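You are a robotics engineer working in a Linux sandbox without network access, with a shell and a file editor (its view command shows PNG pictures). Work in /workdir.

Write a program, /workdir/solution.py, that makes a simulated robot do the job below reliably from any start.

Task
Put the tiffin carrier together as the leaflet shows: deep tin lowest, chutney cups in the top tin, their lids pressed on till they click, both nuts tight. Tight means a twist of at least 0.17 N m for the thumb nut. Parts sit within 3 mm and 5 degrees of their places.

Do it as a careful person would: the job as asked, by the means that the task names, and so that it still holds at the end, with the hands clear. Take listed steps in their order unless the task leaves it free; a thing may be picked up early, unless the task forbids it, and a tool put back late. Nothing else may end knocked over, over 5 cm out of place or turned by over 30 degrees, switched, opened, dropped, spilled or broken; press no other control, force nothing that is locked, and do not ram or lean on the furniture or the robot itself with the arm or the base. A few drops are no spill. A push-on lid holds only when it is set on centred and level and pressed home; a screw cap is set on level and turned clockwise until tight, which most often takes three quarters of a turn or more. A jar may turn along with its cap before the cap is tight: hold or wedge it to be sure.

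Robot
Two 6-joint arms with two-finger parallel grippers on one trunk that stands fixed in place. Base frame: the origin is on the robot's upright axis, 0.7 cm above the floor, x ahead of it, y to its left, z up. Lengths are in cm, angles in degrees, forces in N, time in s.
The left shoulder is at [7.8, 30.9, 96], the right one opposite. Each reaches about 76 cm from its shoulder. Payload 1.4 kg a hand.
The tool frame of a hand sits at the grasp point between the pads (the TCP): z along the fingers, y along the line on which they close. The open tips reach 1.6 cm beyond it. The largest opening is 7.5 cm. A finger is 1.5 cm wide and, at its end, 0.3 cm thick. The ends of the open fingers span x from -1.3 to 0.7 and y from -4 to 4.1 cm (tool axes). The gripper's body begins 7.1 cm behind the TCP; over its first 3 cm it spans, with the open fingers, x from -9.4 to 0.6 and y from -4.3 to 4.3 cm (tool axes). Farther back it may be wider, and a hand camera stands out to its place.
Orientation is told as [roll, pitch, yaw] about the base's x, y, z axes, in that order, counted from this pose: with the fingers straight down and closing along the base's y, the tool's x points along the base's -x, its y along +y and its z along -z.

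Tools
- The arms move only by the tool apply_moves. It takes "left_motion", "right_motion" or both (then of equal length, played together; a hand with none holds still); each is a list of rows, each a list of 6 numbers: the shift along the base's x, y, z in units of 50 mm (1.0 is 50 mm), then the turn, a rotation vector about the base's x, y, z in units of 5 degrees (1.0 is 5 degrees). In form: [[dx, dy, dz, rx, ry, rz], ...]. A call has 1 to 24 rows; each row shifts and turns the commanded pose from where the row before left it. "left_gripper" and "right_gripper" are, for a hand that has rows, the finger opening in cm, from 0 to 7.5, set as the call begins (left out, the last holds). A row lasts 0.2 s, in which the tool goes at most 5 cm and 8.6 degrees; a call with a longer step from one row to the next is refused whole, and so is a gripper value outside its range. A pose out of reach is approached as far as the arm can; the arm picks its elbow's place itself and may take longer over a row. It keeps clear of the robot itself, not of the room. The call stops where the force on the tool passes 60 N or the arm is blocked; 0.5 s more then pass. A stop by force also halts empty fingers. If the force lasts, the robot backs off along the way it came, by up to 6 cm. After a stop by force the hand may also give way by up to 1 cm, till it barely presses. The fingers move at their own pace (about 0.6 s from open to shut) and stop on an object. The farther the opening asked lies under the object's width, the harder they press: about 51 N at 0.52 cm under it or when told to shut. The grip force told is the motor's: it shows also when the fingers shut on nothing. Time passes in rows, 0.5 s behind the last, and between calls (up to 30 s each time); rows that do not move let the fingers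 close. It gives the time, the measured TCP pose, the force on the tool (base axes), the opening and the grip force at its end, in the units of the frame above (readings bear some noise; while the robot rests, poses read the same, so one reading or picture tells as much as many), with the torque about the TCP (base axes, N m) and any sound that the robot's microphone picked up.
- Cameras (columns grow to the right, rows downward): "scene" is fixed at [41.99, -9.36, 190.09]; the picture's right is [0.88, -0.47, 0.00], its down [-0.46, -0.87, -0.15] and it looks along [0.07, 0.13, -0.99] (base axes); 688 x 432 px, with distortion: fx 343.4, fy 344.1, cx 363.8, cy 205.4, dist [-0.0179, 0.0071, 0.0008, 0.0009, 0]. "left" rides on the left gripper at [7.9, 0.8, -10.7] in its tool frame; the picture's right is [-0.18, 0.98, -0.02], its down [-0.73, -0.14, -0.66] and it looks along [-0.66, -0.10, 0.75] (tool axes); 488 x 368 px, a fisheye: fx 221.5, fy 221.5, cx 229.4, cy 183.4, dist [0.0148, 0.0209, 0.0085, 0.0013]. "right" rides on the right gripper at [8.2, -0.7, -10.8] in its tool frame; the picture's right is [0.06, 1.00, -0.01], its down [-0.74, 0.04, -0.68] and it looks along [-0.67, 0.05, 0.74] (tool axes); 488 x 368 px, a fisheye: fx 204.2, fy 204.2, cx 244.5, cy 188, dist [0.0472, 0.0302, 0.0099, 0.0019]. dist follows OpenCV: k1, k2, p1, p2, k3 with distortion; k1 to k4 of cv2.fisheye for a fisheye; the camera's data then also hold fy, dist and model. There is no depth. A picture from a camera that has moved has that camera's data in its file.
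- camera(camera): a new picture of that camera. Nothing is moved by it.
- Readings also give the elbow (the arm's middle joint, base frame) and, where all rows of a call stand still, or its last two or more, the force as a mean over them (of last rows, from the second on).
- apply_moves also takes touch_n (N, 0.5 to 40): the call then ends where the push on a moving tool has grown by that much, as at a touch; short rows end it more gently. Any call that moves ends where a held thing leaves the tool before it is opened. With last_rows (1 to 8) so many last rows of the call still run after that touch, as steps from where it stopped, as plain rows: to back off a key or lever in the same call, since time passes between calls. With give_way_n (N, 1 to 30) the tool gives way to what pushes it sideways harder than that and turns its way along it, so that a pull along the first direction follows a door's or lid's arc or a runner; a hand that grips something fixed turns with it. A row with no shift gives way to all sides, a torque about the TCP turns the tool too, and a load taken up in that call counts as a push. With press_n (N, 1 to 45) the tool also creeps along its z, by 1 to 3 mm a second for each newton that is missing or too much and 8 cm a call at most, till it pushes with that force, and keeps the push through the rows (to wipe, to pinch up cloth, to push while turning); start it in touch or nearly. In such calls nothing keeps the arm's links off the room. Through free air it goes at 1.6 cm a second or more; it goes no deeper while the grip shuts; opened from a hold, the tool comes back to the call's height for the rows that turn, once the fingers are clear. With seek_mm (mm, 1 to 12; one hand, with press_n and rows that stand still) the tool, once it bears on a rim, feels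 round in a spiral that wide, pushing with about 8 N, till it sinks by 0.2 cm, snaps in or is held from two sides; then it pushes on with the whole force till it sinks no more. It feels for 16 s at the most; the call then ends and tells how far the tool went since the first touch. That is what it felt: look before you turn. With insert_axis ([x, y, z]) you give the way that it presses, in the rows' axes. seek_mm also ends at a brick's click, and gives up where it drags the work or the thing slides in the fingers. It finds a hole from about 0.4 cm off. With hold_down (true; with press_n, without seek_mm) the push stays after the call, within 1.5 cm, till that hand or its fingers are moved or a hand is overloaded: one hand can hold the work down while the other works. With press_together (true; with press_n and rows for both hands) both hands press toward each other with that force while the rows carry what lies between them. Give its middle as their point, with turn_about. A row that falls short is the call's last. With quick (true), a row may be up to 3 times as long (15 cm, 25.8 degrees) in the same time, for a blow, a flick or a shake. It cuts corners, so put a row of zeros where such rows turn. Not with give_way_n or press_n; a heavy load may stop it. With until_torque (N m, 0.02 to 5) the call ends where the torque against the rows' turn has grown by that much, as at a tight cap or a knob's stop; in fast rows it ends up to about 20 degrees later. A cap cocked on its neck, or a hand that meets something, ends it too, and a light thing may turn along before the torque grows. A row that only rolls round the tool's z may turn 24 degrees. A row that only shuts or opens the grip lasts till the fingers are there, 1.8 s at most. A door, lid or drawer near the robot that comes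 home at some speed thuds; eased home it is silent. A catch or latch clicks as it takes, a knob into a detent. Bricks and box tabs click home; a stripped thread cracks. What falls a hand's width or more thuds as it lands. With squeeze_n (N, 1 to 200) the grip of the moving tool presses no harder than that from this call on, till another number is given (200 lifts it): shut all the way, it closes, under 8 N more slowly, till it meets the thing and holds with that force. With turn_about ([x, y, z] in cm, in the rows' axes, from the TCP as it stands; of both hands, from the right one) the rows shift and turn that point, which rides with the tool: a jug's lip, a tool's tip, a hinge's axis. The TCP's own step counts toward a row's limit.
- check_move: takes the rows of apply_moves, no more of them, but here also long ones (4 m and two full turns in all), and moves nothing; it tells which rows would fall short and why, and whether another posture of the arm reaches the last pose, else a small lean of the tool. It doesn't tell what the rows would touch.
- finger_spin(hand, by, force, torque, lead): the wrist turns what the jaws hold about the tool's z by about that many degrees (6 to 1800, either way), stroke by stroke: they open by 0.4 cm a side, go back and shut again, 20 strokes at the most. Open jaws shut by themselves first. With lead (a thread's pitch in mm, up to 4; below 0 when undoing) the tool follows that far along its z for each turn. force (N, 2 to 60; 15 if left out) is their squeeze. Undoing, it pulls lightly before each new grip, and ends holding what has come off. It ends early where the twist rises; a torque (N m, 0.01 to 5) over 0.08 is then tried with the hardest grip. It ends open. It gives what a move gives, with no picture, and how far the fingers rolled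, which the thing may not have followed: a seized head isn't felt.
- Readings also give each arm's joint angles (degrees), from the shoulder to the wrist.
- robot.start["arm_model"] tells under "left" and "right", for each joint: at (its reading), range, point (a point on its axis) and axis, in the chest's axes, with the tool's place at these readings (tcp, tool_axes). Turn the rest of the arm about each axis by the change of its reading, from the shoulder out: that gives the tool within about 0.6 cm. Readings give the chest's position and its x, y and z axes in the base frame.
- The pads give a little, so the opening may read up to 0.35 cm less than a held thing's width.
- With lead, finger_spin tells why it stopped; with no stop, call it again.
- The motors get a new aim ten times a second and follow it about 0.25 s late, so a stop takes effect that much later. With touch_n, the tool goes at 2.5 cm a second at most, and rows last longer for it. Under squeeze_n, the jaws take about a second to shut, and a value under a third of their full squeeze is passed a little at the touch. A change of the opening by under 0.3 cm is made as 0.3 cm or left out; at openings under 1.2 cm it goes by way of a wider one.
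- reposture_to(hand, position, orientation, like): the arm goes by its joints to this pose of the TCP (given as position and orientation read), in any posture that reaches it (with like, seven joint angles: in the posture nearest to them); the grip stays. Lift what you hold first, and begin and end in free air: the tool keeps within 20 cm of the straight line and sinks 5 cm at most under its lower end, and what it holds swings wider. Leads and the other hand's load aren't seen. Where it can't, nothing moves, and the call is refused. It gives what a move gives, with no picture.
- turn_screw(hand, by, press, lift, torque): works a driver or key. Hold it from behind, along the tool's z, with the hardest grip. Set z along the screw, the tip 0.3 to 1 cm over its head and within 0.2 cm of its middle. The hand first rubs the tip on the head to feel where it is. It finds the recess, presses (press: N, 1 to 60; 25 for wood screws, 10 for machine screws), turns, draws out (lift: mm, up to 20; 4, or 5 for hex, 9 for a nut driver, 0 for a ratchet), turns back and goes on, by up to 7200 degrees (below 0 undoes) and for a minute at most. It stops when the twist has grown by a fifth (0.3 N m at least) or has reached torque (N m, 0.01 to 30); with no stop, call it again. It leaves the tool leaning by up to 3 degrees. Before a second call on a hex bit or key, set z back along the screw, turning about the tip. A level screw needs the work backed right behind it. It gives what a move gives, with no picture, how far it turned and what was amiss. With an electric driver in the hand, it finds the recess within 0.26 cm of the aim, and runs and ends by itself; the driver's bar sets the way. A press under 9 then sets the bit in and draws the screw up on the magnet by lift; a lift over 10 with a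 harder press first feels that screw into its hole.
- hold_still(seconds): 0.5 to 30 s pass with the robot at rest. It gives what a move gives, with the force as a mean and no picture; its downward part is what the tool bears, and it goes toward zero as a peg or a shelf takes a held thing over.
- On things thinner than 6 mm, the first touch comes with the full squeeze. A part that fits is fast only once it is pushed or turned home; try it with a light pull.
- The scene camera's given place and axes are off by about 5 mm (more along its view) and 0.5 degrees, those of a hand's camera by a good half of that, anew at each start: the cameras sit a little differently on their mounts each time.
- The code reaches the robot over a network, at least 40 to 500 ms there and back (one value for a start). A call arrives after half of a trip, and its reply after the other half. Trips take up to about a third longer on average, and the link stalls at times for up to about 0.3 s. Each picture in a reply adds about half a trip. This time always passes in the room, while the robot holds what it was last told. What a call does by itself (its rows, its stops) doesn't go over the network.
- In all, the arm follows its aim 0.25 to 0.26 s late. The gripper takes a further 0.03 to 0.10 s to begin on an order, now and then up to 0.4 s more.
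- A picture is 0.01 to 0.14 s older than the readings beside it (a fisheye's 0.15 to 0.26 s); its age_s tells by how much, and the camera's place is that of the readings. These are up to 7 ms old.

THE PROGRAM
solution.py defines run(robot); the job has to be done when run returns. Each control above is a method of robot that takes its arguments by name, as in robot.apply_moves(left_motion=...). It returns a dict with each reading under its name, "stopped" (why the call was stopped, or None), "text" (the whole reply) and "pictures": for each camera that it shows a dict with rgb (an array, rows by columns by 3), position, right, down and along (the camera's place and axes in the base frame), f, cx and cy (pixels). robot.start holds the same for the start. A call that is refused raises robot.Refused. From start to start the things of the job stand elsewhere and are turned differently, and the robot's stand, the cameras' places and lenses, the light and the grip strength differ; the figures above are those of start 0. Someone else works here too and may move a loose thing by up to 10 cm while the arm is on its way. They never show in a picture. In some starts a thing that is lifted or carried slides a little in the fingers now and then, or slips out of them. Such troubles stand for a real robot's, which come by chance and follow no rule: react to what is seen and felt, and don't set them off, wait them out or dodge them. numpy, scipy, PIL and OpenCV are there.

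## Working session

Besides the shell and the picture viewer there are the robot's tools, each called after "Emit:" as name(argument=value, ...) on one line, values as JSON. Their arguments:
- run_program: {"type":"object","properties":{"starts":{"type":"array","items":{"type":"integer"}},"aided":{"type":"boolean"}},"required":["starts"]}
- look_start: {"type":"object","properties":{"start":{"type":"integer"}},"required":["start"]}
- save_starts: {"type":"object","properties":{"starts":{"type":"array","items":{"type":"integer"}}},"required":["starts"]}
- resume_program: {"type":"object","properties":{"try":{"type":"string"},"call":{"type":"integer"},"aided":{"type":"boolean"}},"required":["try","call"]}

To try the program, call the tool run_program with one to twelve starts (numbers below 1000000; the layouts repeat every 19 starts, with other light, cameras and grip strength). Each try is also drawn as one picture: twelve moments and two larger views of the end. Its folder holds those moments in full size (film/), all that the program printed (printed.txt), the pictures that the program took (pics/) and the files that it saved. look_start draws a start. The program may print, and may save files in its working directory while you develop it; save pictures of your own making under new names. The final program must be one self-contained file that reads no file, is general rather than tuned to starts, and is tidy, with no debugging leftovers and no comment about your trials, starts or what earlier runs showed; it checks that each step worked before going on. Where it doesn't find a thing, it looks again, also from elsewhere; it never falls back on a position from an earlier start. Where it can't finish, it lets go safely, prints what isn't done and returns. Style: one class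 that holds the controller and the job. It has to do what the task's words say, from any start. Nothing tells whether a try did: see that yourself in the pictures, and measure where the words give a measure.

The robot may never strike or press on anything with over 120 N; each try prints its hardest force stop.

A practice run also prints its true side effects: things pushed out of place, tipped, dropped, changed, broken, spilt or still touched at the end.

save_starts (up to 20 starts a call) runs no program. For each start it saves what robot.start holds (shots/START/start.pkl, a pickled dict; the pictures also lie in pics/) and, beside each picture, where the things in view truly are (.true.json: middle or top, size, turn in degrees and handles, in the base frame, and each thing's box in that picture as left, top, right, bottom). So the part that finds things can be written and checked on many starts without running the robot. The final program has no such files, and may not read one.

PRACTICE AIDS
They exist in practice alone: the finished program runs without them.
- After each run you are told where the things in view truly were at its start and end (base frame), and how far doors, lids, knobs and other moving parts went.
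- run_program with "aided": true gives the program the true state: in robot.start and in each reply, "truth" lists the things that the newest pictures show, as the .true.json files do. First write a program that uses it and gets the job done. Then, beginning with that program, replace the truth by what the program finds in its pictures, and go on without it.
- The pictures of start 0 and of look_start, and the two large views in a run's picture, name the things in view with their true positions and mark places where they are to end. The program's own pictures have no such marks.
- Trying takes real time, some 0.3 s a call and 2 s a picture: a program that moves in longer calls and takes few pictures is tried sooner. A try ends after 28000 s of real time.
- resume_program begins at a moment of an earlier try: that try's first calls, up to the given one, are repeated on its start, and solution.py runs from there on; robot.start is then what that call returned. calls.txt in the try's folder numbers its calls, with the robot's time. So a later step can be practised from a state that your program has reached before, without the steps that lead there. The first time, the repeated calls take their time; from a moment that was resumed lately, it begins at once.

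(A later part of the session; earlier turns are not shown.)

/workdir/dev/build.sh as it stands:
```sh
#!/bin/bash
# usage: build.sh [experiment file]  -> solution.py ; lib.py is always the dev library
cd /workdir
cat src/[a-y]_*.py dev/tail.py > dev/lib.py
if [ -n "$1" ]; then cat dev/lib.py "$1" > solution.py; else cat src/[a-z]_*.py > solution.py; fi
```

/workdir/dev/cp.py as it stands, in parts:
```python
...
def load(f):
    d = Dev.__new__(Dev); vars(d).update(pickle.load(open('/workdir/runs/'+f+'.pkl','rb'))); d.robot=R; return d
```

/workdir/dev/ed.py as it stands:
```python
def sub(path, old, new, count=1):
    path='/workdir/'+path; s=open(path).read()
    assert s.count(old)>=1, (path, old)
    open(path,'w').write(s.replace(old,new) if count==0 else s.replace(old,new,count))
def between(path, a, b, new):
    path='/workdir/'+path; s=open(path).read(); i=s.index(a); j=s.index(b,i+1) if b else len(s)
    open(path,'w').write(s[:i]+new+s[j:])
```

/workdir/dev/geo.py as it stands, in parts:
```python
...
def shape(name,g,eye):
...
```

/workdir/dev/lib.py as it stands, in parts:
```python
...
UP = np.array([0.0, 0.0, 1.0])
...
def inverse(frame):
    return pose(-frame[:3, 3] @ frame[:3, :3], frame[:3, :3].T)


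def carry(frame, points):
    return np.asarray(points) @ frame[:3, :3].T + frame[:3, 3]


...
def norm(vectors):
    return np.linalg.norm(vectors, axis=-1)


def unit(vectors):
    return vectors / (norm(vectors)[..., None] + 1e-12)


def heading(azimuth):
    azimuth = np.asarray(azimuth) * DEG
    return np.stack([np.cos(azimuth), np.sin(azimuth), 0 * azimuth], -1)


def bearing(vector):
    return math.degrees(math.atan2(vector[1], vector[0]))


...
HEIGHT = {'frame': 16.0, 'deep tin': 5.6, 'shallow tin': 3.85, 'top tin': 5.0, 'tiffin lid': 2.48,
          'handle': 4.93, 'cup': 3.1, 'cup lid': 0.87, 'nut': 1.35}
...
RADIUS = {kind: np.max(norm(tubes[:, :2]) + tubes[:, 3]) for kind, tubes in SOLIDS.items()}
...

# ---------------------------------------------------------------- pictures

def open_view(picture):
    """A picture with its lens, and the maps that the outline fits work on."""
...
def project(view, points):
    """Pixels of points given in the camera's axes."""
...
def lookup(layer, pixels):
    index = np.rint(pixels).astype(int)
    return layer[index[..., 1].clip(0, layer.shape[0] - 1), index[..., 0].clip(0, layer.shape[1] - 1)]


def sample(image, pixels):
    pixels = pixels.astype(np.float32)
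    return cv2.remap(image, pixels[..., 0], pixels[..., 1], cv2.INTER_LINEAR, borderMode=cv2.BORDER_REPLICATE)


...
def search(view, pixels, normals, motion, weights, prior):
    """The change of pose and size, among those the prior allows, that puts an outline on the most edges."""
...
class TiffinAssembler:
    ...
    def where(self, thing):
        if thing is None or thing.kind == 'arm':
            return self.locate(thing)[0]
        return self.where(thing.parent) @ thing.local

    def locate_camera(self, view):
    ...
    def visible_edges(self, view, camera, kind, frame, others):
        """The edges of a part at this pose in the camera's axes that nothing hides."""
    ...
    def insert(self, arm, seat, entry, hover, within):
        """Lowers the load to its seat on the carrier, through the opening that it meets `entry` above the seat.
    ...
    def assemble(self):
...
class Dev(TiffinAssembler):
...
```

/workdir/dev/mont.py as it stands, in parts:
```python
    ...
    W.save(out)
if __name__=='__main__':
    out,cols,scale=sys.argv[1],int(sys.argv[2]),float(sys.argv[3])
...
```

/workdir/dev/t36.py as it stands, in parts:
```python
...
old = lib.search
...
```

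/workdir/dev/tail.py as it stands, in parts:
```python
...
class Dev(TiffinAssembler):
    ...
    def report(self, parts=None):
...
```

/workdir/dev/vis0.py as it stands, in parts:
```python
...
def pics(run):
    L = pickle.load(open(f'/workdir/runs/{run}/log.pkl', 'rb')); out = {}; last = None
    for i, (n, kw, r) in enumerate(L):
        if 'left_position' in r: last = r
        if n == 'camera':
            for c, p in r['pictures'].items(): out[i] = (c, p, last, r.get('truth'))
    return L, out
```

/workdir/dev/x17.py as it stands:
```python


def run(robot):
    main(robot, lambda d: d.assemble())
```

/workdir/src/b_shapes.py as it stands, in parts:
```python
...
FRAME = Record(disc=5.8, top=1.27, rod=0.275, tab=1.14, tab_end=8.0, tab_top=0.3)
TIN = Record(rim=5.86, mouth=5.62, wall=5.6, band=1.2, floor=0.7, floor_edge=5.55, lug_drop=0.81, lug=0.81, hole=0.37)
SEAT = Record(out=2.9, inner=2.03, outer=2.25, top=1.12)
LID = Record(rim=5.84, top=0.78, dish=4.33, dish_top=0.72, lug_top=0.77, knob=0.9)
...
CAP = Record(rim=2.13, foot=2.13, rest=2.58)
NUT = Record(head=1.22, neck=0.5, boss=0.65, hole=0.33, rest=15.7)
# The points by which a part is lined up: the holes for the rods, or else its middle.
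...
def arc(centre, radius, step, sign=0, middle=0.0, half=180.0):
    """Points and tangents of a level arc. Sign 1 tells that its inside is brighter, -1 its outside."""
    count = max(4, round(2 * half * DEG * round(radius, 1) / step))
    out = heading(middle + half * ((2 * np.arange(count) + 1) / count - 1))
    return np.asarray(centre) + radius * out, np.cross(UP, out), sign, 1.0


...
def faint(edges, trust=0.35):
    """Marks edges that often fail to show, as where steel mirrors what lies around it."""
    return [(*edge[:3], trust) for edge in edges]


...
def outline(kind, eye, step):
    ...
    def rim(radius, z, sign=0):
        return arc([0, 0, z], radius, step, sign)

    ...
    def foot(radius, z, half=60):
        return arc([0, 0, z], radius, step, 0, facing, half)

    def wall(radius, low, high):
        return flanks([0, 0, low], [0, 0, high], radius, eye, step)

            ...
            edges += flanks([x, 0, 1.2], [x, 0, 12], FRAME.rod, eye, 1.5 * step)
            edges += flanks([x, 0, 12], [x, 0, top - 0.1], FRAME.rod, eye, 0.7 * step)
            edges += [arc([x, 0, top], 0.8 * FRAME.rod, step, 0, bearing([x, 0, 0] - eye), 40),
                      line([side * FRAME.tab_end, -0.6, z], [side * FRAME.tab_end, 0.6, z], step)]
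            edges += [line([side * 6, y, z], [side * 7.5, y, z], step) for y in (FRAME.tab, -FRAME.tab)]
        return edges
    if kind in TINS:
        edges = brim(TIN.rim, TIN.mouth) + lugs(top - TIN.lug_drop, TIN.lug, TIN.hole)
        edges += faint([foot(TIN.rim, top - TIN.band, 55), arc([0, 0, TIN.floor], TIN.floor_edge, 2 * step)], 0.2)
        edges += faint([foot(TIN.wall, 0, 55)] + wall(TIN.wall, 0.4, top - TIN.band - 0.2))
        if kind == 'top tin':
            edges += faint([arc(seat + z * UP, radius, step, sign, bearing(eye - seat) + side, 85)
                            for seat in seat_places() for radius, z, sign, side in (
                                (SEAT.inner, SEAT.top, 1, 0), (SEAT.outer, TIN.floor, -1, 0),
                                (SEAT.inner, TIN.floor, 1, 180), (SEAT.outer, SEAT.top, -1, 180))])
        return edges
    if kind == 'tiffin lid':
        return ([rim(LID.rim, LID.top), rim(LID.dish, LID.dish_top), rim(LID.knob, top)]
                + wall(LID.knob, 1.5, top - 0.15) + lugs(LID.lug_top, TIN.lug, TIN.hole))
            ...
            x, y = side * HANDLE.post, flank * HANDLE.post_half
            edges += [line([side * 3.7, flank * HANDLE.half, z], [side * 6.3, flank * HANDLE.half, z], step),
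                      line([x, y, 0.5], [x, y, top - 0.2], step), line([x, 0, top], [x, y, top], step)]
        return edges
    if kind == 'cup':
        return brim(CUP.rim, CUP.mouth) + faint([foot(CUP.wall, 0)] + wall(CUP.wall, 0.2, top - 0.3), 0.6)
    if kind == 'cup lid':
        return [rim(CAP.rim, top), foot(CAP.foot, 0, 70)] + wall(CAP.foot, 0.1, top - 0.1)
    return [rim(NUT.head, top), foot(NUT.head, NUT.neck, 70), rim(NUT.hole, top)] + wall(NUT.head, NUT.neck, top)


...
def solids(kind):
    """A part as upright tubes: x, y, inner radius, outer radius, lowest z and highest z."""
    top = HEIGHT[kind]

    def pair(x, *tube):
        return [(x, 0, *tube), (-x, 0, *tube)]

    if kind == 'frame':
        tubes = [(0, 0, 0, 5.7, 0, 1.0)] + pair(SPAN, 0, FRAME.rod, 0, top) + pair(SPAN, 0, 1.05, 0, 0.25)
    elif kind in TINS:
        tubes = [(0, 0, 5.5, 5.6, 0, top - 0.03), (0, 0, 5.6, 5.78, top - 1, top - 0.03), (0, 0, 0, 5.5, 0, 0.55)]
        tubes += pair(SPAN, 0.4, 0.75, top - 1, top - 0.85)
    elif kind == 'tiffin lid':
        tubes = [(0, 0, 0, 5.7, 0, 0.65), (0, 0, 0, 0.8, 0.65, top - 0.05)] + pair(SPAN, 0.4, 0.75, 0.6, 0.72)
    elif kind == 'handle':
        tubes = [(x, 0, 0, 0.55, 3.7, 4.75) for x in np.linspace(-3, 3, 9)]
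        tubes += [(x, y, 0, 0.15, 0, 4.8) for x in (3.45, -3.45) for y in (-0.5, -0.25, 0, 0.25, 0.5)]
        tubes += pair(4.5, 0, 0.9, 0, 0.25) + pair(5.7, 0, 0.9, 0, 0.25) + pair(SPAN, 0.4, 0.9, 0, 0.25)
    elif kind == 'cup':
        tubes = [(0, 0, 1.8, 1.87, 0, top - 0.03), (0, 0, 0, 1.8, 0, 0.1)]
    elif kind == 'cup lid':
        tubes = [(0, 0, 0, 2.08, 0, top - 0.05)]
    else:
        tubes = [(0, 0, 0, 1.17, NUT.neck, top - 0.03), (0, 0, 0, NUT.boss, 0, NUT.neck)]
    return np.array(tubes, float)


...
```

View /tmp/m.png

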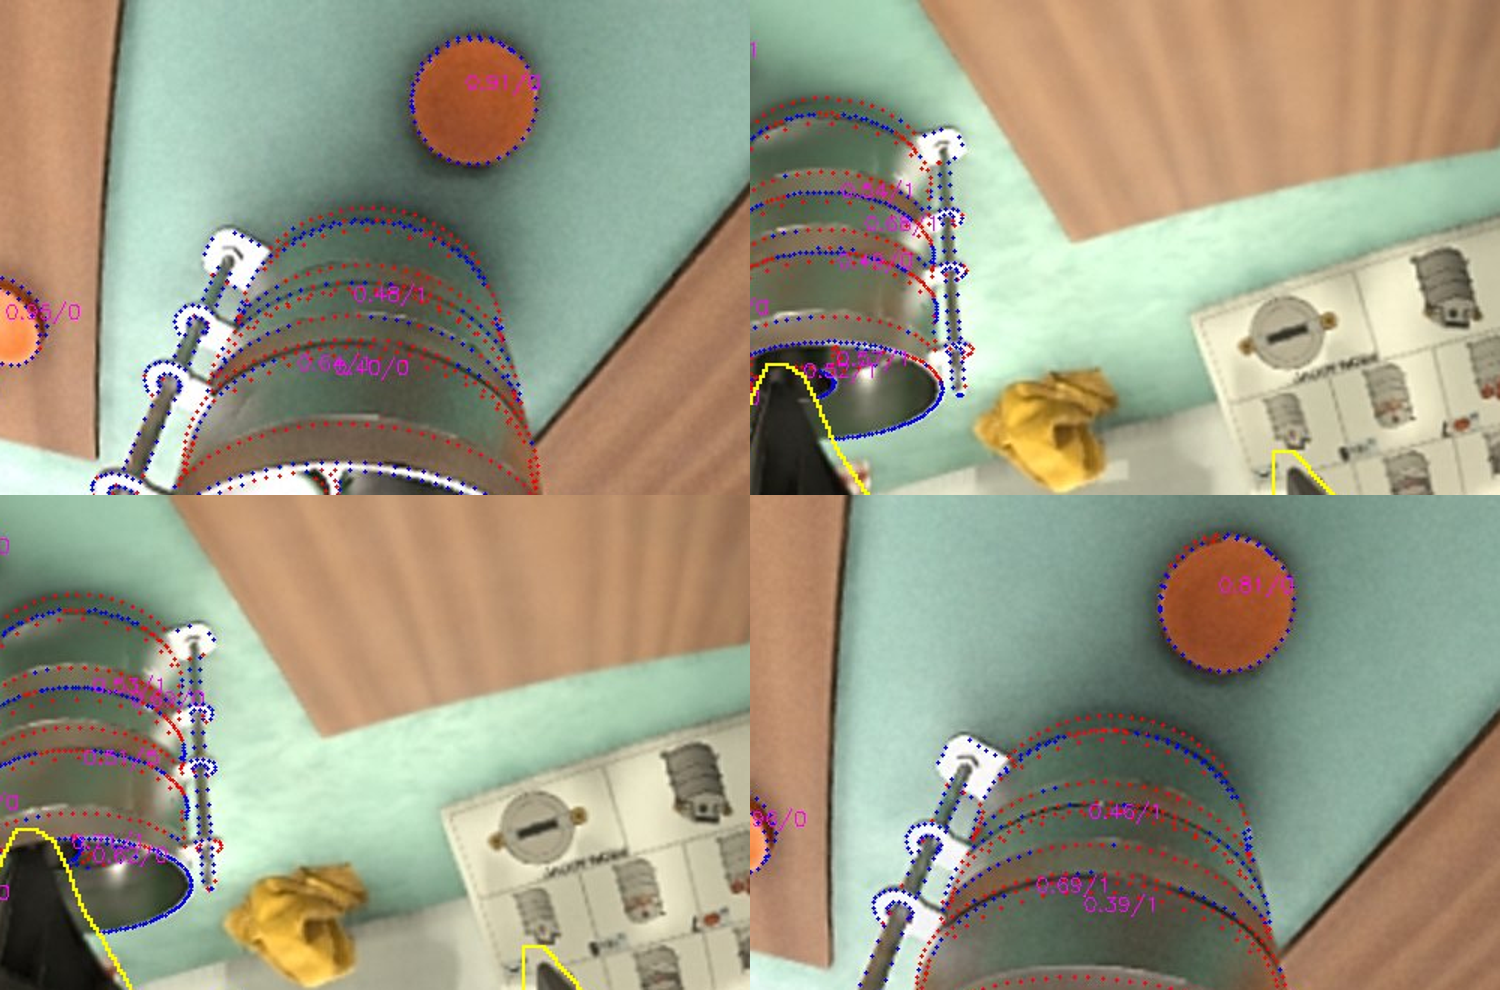

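```bash
cd /workdir/dev; cat > t40.py <<'EOF'
import pickle,glob,numpy as np,itertools
for f in sorted(glob.glob('/workdir/runs/*/log.pkl')):
    try: log=pickle.load(open(f,'rb'))
    except Exception as e: continue
    best=None
    for e in log:
        t=e[2].get('truth') if isinstance(e[2],dict) else None
        if not t: continue
        top=[x for x in t if x['name']=='top tiffin tin']
        if not top or top[0]['centre'][2]<82: continue
        c=[x for x in t if x['name']=='chutney cup' and x['tilt']==0 and abs(x['centre'][2]-top[0]['centre'][2]+0.3)<0.15]
        if len(c)>=2 and (best is None or len(c)>=len(best[1])): best=top[0],c
    if best:
        top,c=best; s=top['size'][2]/5.0
        a=np.radians(top['yaw']); R=np.array([[np.cos(a),np.sin(a)],[-np.sin(a),np.cos(a)]])
        loc=[R@(np.array(x['centre'][:2])-top['centre'][:2]) for x in c]
        print(f[14:-8],top['size'],c[0]['size'],[(round(float(np.hypot(*l)),2),round(np.degrees(np.arctan2(l[1],l[0])))) for l in loc],[round(float(np.hypot(*(a-b))/3**.5),2) for a,b in itertools.combinations(loc,2)])
EOF
python t40.py; python - <<'EOF'
import sys; sys.path.insert(0,'/workdir/dev')
from lib import *
import glob
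for f in sorted(glob.glob('/workdir/runs/028*/cp_0[147].pkl')):
    s=pickle.load(open(f,'rb')); print(f[14:],1+s['mean'][s['size'][0]])
EOF
```

```text
022_start10 [14.9, 11.2, 4.8] [3.7, 3.7, 3.0] [(3.06, -90), (3.04, 28), (2.97, 149)] [3.03, 3.03, 3.01]
023_start10 [14.9, 11.2, 4.8] [3.7, 3.7, 3.0] [(3.01, -89), (2.97, 30), (3.0, 151)] [2.97, 2.99, 3.01]
025_start10 [14.9, 11.2, 4.8] [3.7, 3.7, 3.0] [(3.11, -89), (2.97, 30), (3.0, 151)] [3.02, 3.04, 3.01]
028_start5 [14.9, 11.2, 4.8] [3.7, 3.7, 3.0] [(3.05, 152), (3.11, -89)] [3.06]
028_start7 [15.9, 11.9, 5.1] [4.0, 4.0, 3.2] [(3.33, -87), (3.21, 31), (3.22, 152)] [3.23, 3.3, 3.24]
028_start0/cp_01.pkl 1.0016766248568387
028_start5/cp_01.pkl 0.9511005732090935
028_start5/cp_04.pkl 0.950934379472154
028_start5/cp_07.pkl 0.9562757688308069
028_start7/cp_01.pkl 1.0213709106826512
028_start7/cp_04.pkl 1.020881906905841
028_start7/cp_07.pkl 1.024734214604222
```

```bash
cd /workdir/dev; sed -i 's/SEAT = Record(out=2.9,/SEAT = Record(out=3.17,/' ../src/b_shapes.py; cat cp.py | head -30; head -12 ../runs/028_start7/calls.txt | cut -c1-150; grep -n "camera" ../runs/028_start7/calls.txt | sed -n 1,3p | cut -c1-100; ls ../runs/028_start7/pics | sed -n 7,12p;  ls ../runs/028_start7/pics | wc -l; ls ../runs/028_start7/ov* | wc -l
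```

```text
from lib import *
class R: log=[0]; truth=None
def load(f):
    d = Dev.__new__(Dev); vars(d).update(pickle.load(open('/workdir/runs/'+f+'.pkl','rb'))); d.robot=R; return d
1 4.1 s apply_moves
2 6.5 s apply_moves
3 7.3 s apply_moves
4 7.3 s camera
5 9.3 s apply_moves
6 10.1 s apply_moves
7 10.1 s camera
8 12.0 s apply_moves
9 12.8 s apply_moves
10 12.9 s camera
11 15.0 s apply_moves
12 15.8 s apply_moves
4:4 7.3 s camera
7:7 10.1 s camera
10:10 12.9 s camera
005_scene.json
005_scene.png
008_left.json
008_left.png
012_left.json
012_left.png
770
382
```

```bash
cd /workdir/dev; mkdir -p libs ../cases; cp lib.py libs/lib028.py
cat > replay.py <<'EOF'
"""replay.py RUN STAGE LASTCALL : replays with the run's own code and dumps every follow() as a case"""
import sys,re,glob,pickle,importlib,os,cv2,copy
sys.path.insert(0,'/workdir/dev/libs')
class Done(BaseException): pass
class Replay:
    Refused=ZeroDivisionError
    def __init__(s,run,at,last):
        s.all=pickle.load(open(f'/workdir/runs/{run}/log.pkl','rb')); s.log=s.all[:at+1]; s.last=min(last,len(s.all)-1)
        pics=sorted([f for f in glob.glob(f'/workdir/runs/{run}/pics/*.png') if '/000_' not in f[-16:]],key=lambda f:int(os.path.basename(f).split('_')[0]))
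        s.pics=dict(zip([i for i,e in enumerate(s.all) if e[0]=='camera'],pics)); s.start=s.all[0][2]
        s.truth=([e[2]['truth'] for e in s.log if 'truth' in e[2]] or [None])[-1]
    def __getattr__(s,name):
        def call(**kw):
            i=len(s.log)
            if i>s.last: raise Done
            e=s.all[i]; assert e[0]==name,(i,e[0],name); s.log.append(e); rep=copy.deepcopy(e[2])
            if name=='camera': rep['pictures'][kw['camera']]['rgb']=cv2.imread(s.pics[i])[...,::-1].copy()
            if 'truth' in rep: s.truth=rep['truth']
            return rep
        return call
def setup(run,first,last,L=None):
    L=L or importlib.import_module('lib'+run[:3])
    cps=[(int(a),b) for a,b in re.findall(r'\[(\d+)\] CHECKPOINT (\w+)',open(f'/workdir/runs/{run}/out.txt').read()) if int(a)<=first]
    if not cps: d=L.Dev(Replay(run,0,last))
    else:
        at,stage=cps[-1]
        d=L.Dev.__new__(L.Dev); vars(d).update(pickle.load(open(f'/workdir/runs/{run}/cp_{stage}.pkl','rb'))); d.robot=Replay(run,at,last); d.stage=stage
    d.save_overlays=False
    return L,d
if __name__=='__main__':
    run,first,last=sys.argv[1],int(sys.argv[2]),int(sys.argv[3])
    L,d=setup(run,first,last); old=L.Dev.follow; L.Dev.say=lambda *a:None
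    def follow(self,part,views,slacks,*a):
        i=len(self.robot.log)-1
        if i>=first and len(views)<4 and (len(sys.argv)<5 or re.search(sys.argv[4],part.kind)):
            state={k:v for k,v in vars(self).items() if k not in('robot','pending','wood','inland')}
            keep=[a.surfaces for a in self.arms]
            for a_ in self.arms: a_.surfaces={}
            vs=[(v.i,self.robot.pics[v.i],list(self.robot.log[v.i][2]['pictures'].values())[0],v.arm,getattr(v,'angles',0),getattr(v,'reading',0),v.depth.astype('float16')) for v in views]
            truth=[t for v in views for t in self.robot.log[v.i][2].get('truth',[])]
            pickle.dump((state,part,vs,slacks,truth),open(f'/workdir/cases/{run}_{i:04d}_{part.kind.replace(" ","")}.pkl','wb'))
            for a_,k in zip(self.arms,keep): a_.surfaces=k
        return old(self,part,views,slacks,*a)
    L.Dev.follow=follow
    try: d.assemble()
    except Done: pass
EOF
cat > case.py <<'EOF'
from lib import *
import glob
class R: log=[0]; truth=None
def case(f):
    state,part,vs,slacks,truth=pickle.load(open(f if f[0]=='/' else glob.glob('/workdir/cases/'+f+'*')[0],'rb'))
    d=Dev.__new__(Dev); vars(d).update(state); d.robot=R(); d.robot.truth=truth; views=[]
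    for i,png,pic,arm,angles,reading,depth in vs:
        v=open_view({**pic,'rgb':cv2.imread(png)[...,::-1].copy()}); v.i,v.arm,v.angles,v.reading,v.depth,v.fits=i,arm,angles,reading,depth.astype(float),{}; views.append(v)
    return d,part,views,slacks
def draw(d,views,parts,out='/tmp/m.png',sc=4,size=130,cols=2,dots=True):
    ims=[]
    for v in views:
        cam=d.locate_camera(v)[0]; im=cv2.resize(v.rgb,None,fx=sc,fy=sc,interpolation=cv2.INTER_CUBIC); v.clear=v.lit; allp=[]
        for p in parts:
            fr=inverse(cam)@d.where(p); e=d.visible_edges(v,cam,p.kind,fr,[(o,d.where(o)) for o in d.parts if o is not p]); px=project(v,carry(fr,d.scale*e.points)); allp.append(project(v,carry(fr,[HEIGHT[p.kind]/2*UP])))
            for q in px if dots else (): cv2.circle(im,tuple(np.round((q+.5)*sc-.5).astype(int).tolist()),1,(255,0,0),-1)
        c=(np.vstack(allp).mean(0)*sc).astype(int); h=size*sc//2; im=np.pad(im,((h,h),(h,h),(0,0))); c=c.clip(0,[v.rgb.shape[1]*sc,v.rgb.shape[0]*sc]); ims.append(im[c[1]:c[1]+2*h,c[0]:c[0]+2*h])
    if out: save(ims,out,cols)
    return ims
def save(ims,out='/tmp/m.png',cols=2):
    ims=ims+[0*ims[0]]*(-len(ims)%cols); cv2.imwrite(out,np.vstack([np.hstack(ims[i:i+cols]) for i in range(0,len(ims),cols)])[...,::-1])
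EOF
export OMP_NUM_THREADS=1; (python replay.py 028_start0 38 160 tin &  python replay.py 028_start7 355 455 top; wait); ls ../cases; bash build.sh dev/x17.py
cat > t41.py <<'EOF'
from case import *
ims=[]
for f in sorted(glob.glob('/workdir/cases/028_start7*'))[::len(glob.glob('/workdir/cases/028_start7*'))-1]:
    d,p,vs,sl=case(f); d.follow(p,vs,sl); ims+=draw(d,vs,[p],None,4,150)
save(ims,cols=3)
EOF
python t41.py
```

```text
028_start0_0041_deeptin.pkl
028_start0_0050_deeptin.pkl
028_start0_0066_deeptin.pkl
028_start0_0071_deeptin.pkl
028_start0_0085_deeptin.pkl
028_start0_0111_deeptin.pkl
028_start0_0115_deeptin.pkl
028_start0_0136_deeptin.pkl
028_start0_0152_deeptin.pkl
028_start7_0360_toptin.pkl
028_start7_0369_toptin.pkl
028_start7_0385_toptin.pkl
028_start7_0390_toptin.pkl
028_start7_0405_toptin.pkl
028_start7_0443_toptin.pkl
028_start7_0450_toptin.pkl
[0]     follow top tin 0.66/392 0.66/391 0.66/395 moved [-0.01  0.01  0.02] [-0.2  0.  -0.1] 
[0]     follow top tin 0.64/554 0.64/564 0.64/565 0.64/561 moved [-0.01  0.01 -0.01] [0.1 0.  0.1] 
```

View /tmp/m.png

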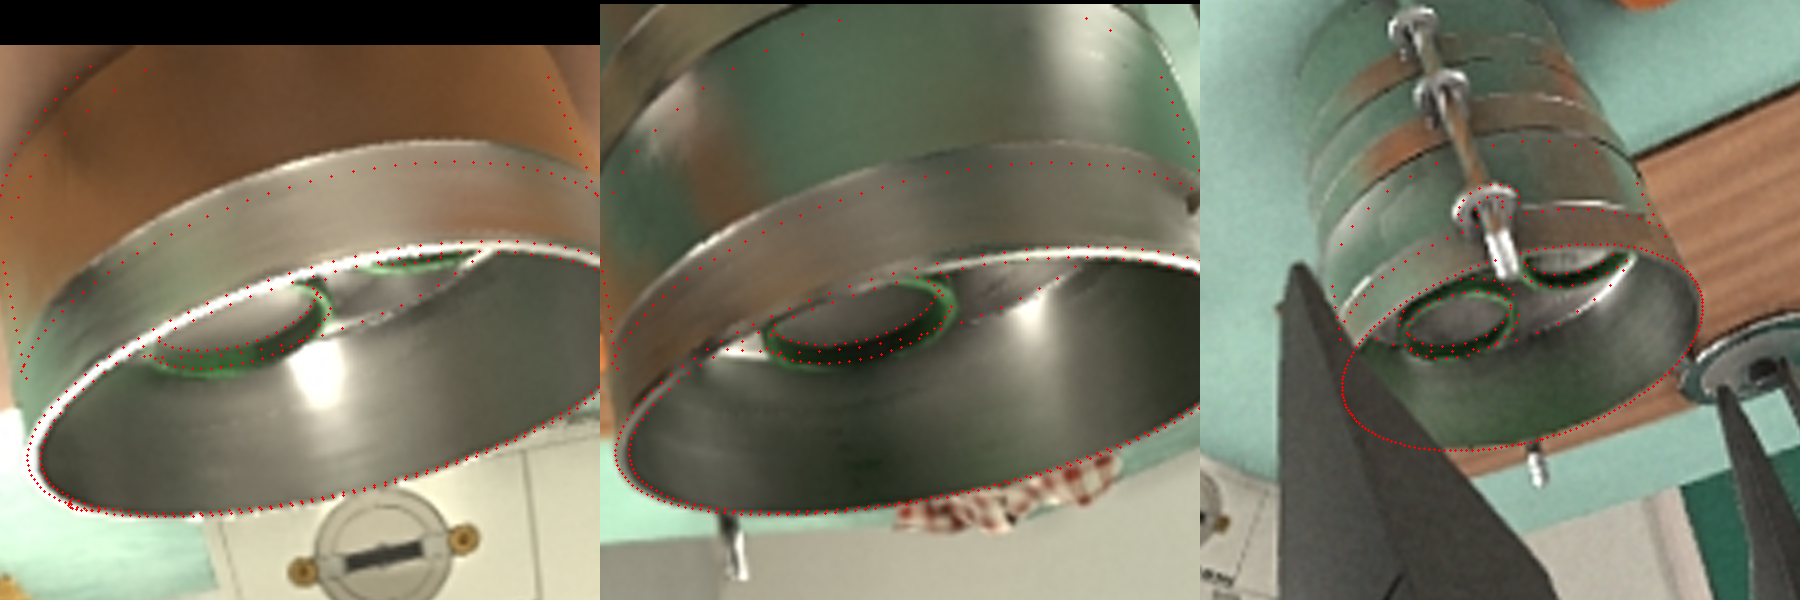

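```bash
cd /workdir/dev; export OMP_NUM_THREADS=1; (python replay.py 028_start5 40 556 &  python replay.py 028_start7 38 1920; wait); ls ../cases | wc -l; du -sh ../cases
cat > t41.py <<'EOF'
from case import *
import sys
ims=[]
for f in sys.argv[3:]:
    d,p,vs,sl=case(f); d.follow(p,vs,sl); ims+=draw(d,vs,[p],None,int(sys.argv[1]),int(sys.argv[2]))
save(ims,cols=3)
EOF
python t41.py 3 210 028_start5_0043 028_start5_0072_deep 028_start5_0135 028_start5_0165_sh
```

```text
Setback: the cup does not go into its place
Setback: the cup lid does not sit right
Setback: the cup lid is no longer under the hand
335
301M	../cases
[0]     follow deep tin 0.56/375 0.56/373 0.56/372 moved [-0.01 -0.05  0.02] [0.3 0.3 0.2] 
[0]     follow deep tin 0.68/514 0.67/511 0.67/511 0.66/513 moved [-0.08  0.07  0.02] [-0.2  0.3 -0.3] 
[0]     follow shallow tin 0.56/421 0.56/421 0.56/421 moved [ 0.03 -0.02 -0.04] [ 0.1 -0.2 -0.1] 
[0]     follow shallow tin 0.65/525 0.62/527 0.60/530 0.62/527 moved [-0.1  -0.13  0.01] [-0.5 -0.1  0.3] 
```

View /tmp/m.png

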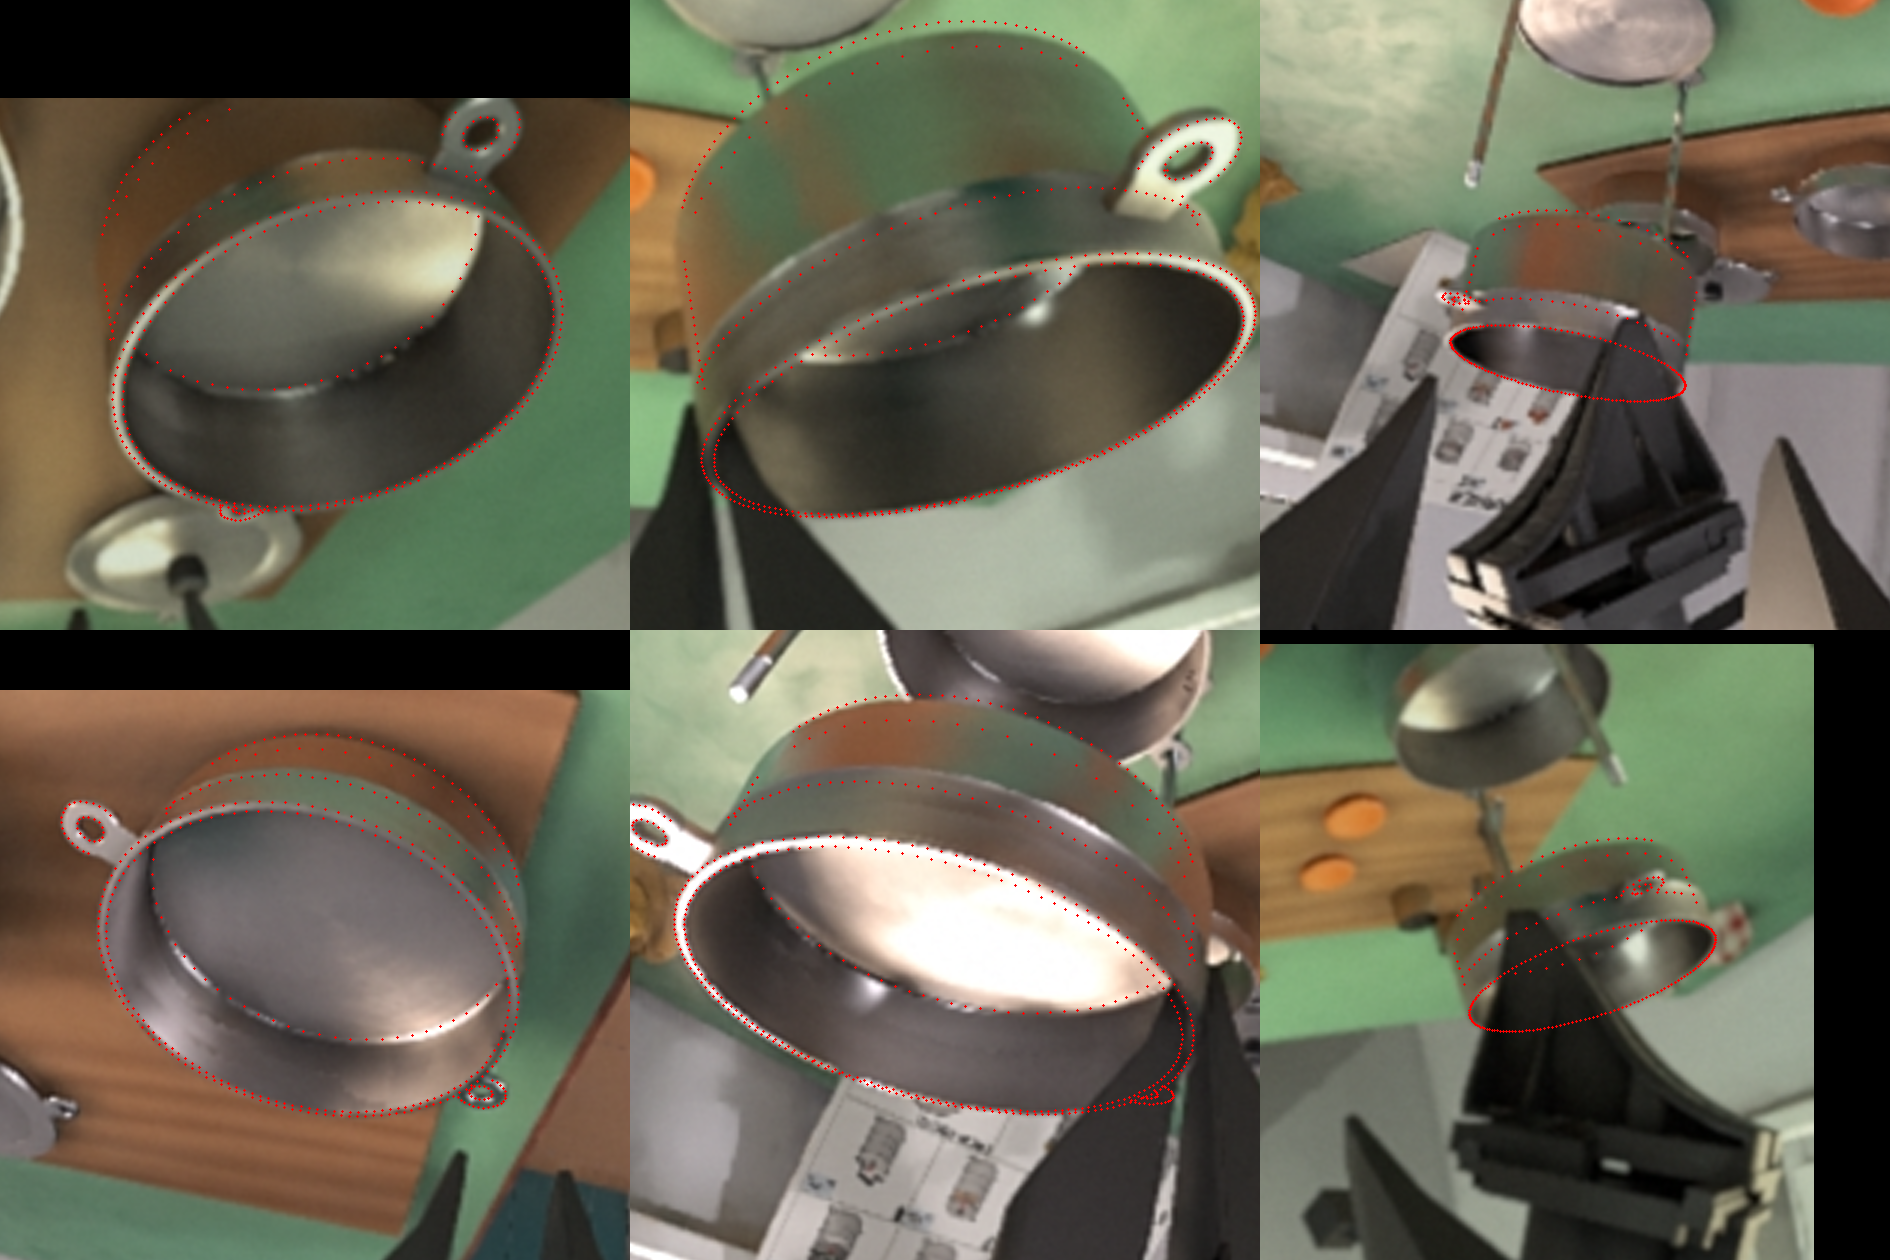

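```bash
cd /workdir/dev; export OMP_NUM_THREADS=1; cat > t42.py <<'EOF'
# edge strength maps in (r,z) for near and far arcs and flanks, per kind
from case import *
import sys
acc={}
for f in sorted(glob.glob('/workdir/cases/028_start[57]*')):
    if 'frame' in f or 'handle' in f: continue
    if 'start7' in f and 560<int(f.split('_')[2])<1040: continue
    d,p,vs,sl=case(f); d.say=lambda *a:None
    if not d.follow(p,vs,sl[:2]): continue
    for v in vs:
        cam=d.locate_camera(v)[0]; fr=inverse(cam)@d.where(p); eye=inverse(fr)[:3,3]/d.scale
        if norm(eye)>26: continue
        k=p.kind; big=RADIUS[k]>5; top=HEIGHT[k]; r0={'cup':1.9,'cup lid':2.1,'nut':1.0}.get(k,5.7)
        rs=r0+np.arange(-.6,.61,.02); zs=np.arange(-.4,top+.4,.02)
        v.clear=v.lit&(v.depth>norm(fr[:3,3])+2)
        for name,angs in (('near',np.arange(-60,61,6)),('far',180+np.arange(-80,81,8))):
            out=heading(bearing(eye)+angs); P=rs[None,:,None,None]*out[None,None]+zs[:,None,None,None]*UP
            px=project(v,carry(fr,d.scale*P)); n=unit(project(v,carry(fr,d.scale*(P+.01*np.cross(UP,out))))-px)[...,::-1]*[1,-1]
            sh=px.shape[:3]; px=px.reshape(sh[0],-1,2); n=n.reshape(px.shape)
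            g=norm(sample(v.smooth,px+.5*n)-sample(v.smooth,px-.5*n)); g2=np.maximum(norm(sample(v.smooth,px+1.5*n)-sample(v.smooth,px+.5*n)),norm(sample(v.smooth,px-1.5*n)-sample(v.smooth,px-.5*n)))
            ok=lookup(v.clear,px); s=(np.clip((g-3)/9,0,1)*(g>g2)*ok).reshape(sh).sum(2); a=acc.setdefault((k,name),[0,0,rs,zs]); a[0]=a[0]+s; a[1]=a[1]+ok.reshape(sh).sum(2)
ims=[]
for (k,name),(s,w,rs,zs) in acc.items():
    m=cv2.GaussianBlur(s/(w+5),(0,0),1.5); pk=np.argwhere((m==cv2.dilate(m,np.ones((11,11))))&(m>.3))
    print(k,name,[(round(float(rs[j]),2),round(float(zs[i]),2),round(float(m[i,j]),2)) for i,j in sorted(pk,key=lambda q:-m[tuple(q)])[:7]])
    im=cv2.applyColorMap((m*255).astype(np.uint8),cv2.COLORMAP_JET); im[20::50,::3]=255; im[::3,30]=255; ims.append(np.pad(im,((0,330-len(im)),(0,3),(0,0)))[::-1])
cv2.imwrite('/tmp/m.png',cv2.resize(np.hstack(ims),None,fx=2,fy=2))
EOF
python t42.py
```

```text
deep tin near [(5.66, 5.6, 0.45), (5.84, 5.56, 0.42), (5.78, 0.52, 0.41), (5.84, 4.02, 0.37), (5.6, 5.42, 0.34), (5.96, 5.78, 0.34)]
deep tin far [(5.6, 5.66, 0.6)]
shallow tin near [(5.84, 3.82, 0.35), (5.66, 3.84, 0.34), (5.62, 3.68, 0.31), (5.84, 2.26, 0.31)]
shallow tin far [(5.6, 3.9, 0.42), (5.1, 4.18, 0.3)]
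top tin near [(5.68, 5.02, 0.43), (5.88, 5.0, 0.36)]
top tin far [(5.6, 5.06, 0.46)]
cup near [(1.78, 3.1, 0.55)]
cup far [(1.8, 3.08, 0.52)]
cup lid near [(2.14, 0.9, 0.49), (2.08, -0.04, 0.46), (2.04, 0.68, 0.35)]
cup lid far [(2.16, 0.84, 0.68)]
tiffin lid near [(5.52, 0.7, 0.34), (5.8, 0.76, 0.33)]
tiffin lid far [(5.72, 0.82, 0.43), (6.26, 0.54, 0.36)]
nut near [(0.4, 1.38, 0.49), (1.2, 0.48, 0.45), (0.7, 0.04, 0.42), (1.1, 1.32, 0.39), (1.42, 1.4, 0.3)]
nut far [(1.18, 1.36, 0.64), (0.4, 1.2, 0.33)]
```

View /tmp/m.png

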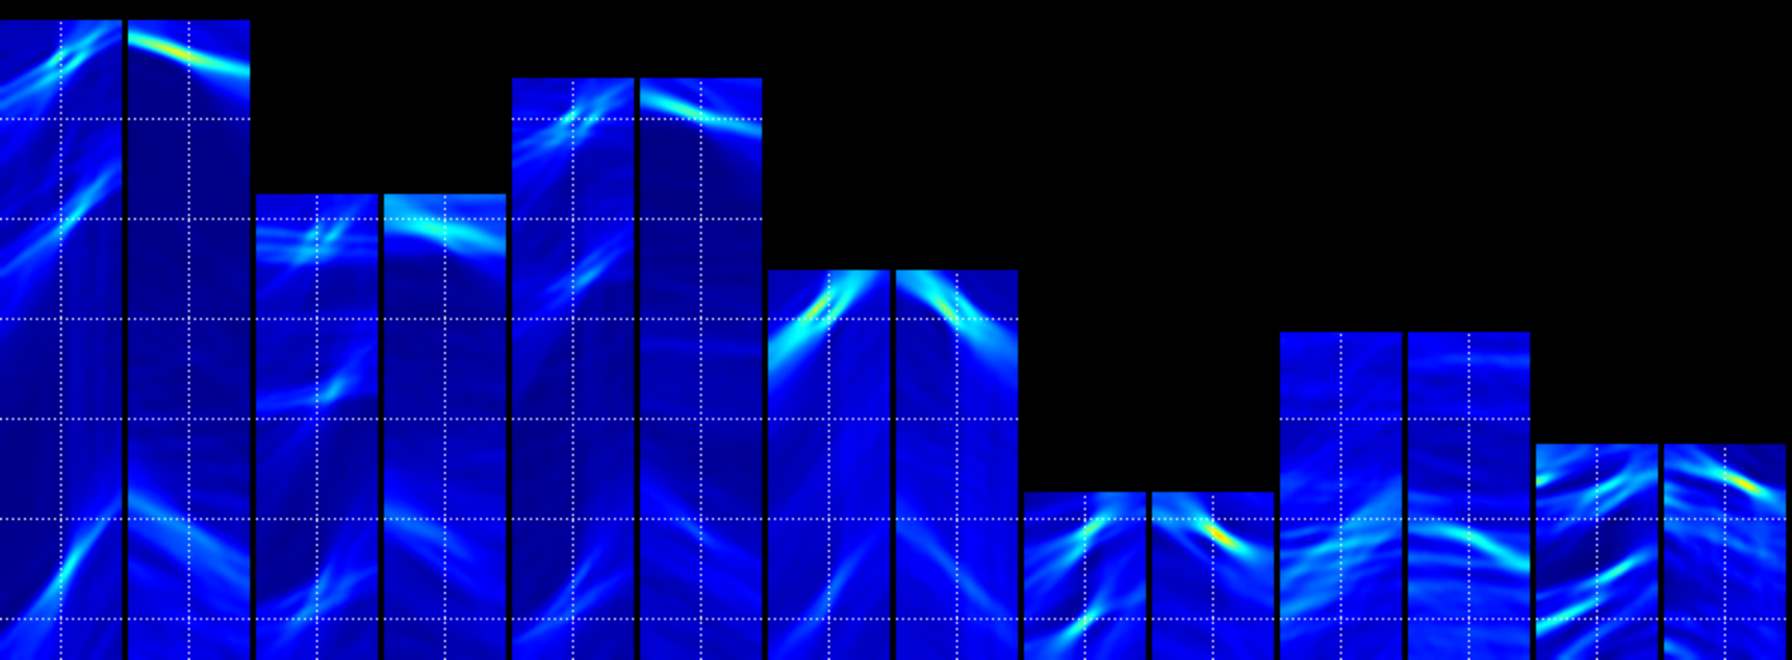

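```bash
cd /workdir/dev; export OMP_NUM_THREADS=1; cat > e.py <<'EOF'
from ed import *
sub('src/b_shapes.py','TIN = Record(rim=5.86, mouth=5.62, wall=5.6, band=1.2, floor=0.7, floor_edge=5.55,','TIN = Record(rim=5.86, mouth=5.64, wall=5.76, foot=0.5, band=1.57, floor=0.7,')
sub('src/b_shapes.py','''        edges += faint([foot(TIN.rim, top - TIN.band, 55), arc([0, 0, TIN.floor], TIN.floor_edge, 2 * step)], 0.2)
        edges += faint([foot(TIN.wall, 0, 55)] + wall(TIN.wall, 0.4, top - TIN.band - 0.2))
''','''        edges += faint([foot(TIN.rim, top - TIN.band), arc([0, 0, 0.85], TIN.mouth, 2 * step, 0, facing + 180, 100)])
        edges += faint([foot(TIN.wall, TIN.foot)], 0.5) + wall(TIN.wall, 0.7, top - TIN.band) + wall(TIN.rim, top - 1.4, top - 0.2)
''')
sub('src/b_shapes.py',"NUT = Record(head=1.22, neck=0.5, boss=0.65, hole=0.33,","NUT = Record(head=1.2, neck=0.5, boss=0.68, hole=0.37,")
sub('src/b_shapes.py',"    return [rim(NUT.head, top), foot(NUT.head, NUT.neck, 70), rim(NUT.hole, top)] + wall(NUT.head, NUT.neck, top)","    return ([rim(NUT.head - 0.04, top), foot(NUT.head, NUT.neck, 70), rim(NUT.hole, top), foot(NUT.boss, 0)]\n            + wall(NUT.head, NUT.neck, top))")
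sub('src/b_shapes.py',"tubes = [(0, 0, 5.5, 5.6, 0, top - 0.03), (0, 0, 5.6, 5.78, top - 1, top - 0.03), (0, 0, 0, 5.5, 0, 0.55)]","tubes = [(0, 0, TIN.mouth, 5.74, TIN.foot, top - 0.03), (0, 0, 0, 5.4, 0, 0.55)]")
EOF
python e.py; bash build.sh dev/x17.py; cat > t41.py <<'EOF'
from case import *
import sys
ims=[]
for f in sys.argv[3:]:
    d,p,vs,sl=case(f); d.follow(p,vs,sl); d.report([p]); ims+=draw(d,vs,[p],None,int(sys.argv[1]),int(sys.argv[2]))
save(ims,cols=3)
EOF
python t41.py 3 210 028_start0_0066 028_start0_0071 028_start5_0043 028_start5_0072_deep; grep -h "deep tin  " ../runs/028_start0/out.txt | tail -1;  python - <<'EOF'
import pickle
log=pickle.load(open('/workdir/runs/028_start0/log.pkl','rb'))
for i in (50,66,70,71,85):
    print(i,[ (t['centre'],t['yaw'],t['tilt']) for t in log[i][2]['truth'] if t['name']=='deep tiffin tin'], log[i][2]['left_width'] if 'left_width' in log[i][2] else '')
for i in range(62,70): print(i,log[i][0],log[i][2].get('left_width'),log[i][2].get('left_orientation'))
EOF
```

```text
[0]     follow deep tin 0.52/422 0.42/430 0.47/439 0.48/444 moved [-0.71  0.06 -0.02] [-0.1 -0.5  5.1] 
[0] deep tin    true [50.3, 32.8, 79.8] -63.0 2 err [ 0.25 -0.03 -0.16] yaw -4.4 tilt 1.7
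[0]     follow deep tin 0.31/667 0.34/483 0.39/661 0.35/481 moved [-0.51  0.47 -0.09] [  1.4  -1.  -13.1] 
[0] deep tin    true [58.6, -2.6, 93.5] -105.0 3 err [ 0.2   0.15 -0.56] yaw -10.3 tilt 3.0
[0]     follow deep tin 0.55/413 0.55/415 0.55/414 moved [-0.   -0.04  0.02] [0.2 0.2 0.1] 
[0] deep tin    true [45.5, 28.9, 76.6] 175.0 0 err [ 0.26 -0.57  0.17] yaw -0.5 tilt 0.4
[0]     follow deep tin 0.70/568 0.70/568 0.70/571 0.70/565 moved [-0.09 -0.    0.  ] [-0.1  0.3 -0.5] 
[0] deep tin    true [50.5, -5.1, 92.1] 95.0 2 err [ 0.09 -0.26  0.05] yaw 0.0 tilt 2.3
[379] deep tin    true [58.5, -3.7, 90.3] -87.0 7 err [ 1.24 -0.   -0.9 ] yaw -22.4 tilt 0.6
50 [([52.1, 32.5, 76.9], -72.0, 0)] 
66 [([50.3, 32.8, 79.8], -63.0, 2)] 
70 [([58.6, -2.6, 93.5], -105.0, 3)] 
71 [([58.6, -2.6, 93.5], -105.0, 3)] 
85 [([58.9, -2.9, 89.3], -102.0, 6)] 
62 apply_moves 2.05 [-3.1, -46.8, -19.6]
63 apply_moves 0.35 [-2.8, -47.0, -19.7]
64 apply_moves 0.35 [-4.0, -45.0, -18.7]
65 apply_moves 0.35 [-4.1, -45.0, -18.7]
66 camera None None
67 apply_moves 0.35 [-5.3, -49.8, -60.3]
68 apply_moves 0.35 [-5.3, -49.8, -60.3]
69 apply_moves 0.35 [-5.3, -49.8, -60.3]
```

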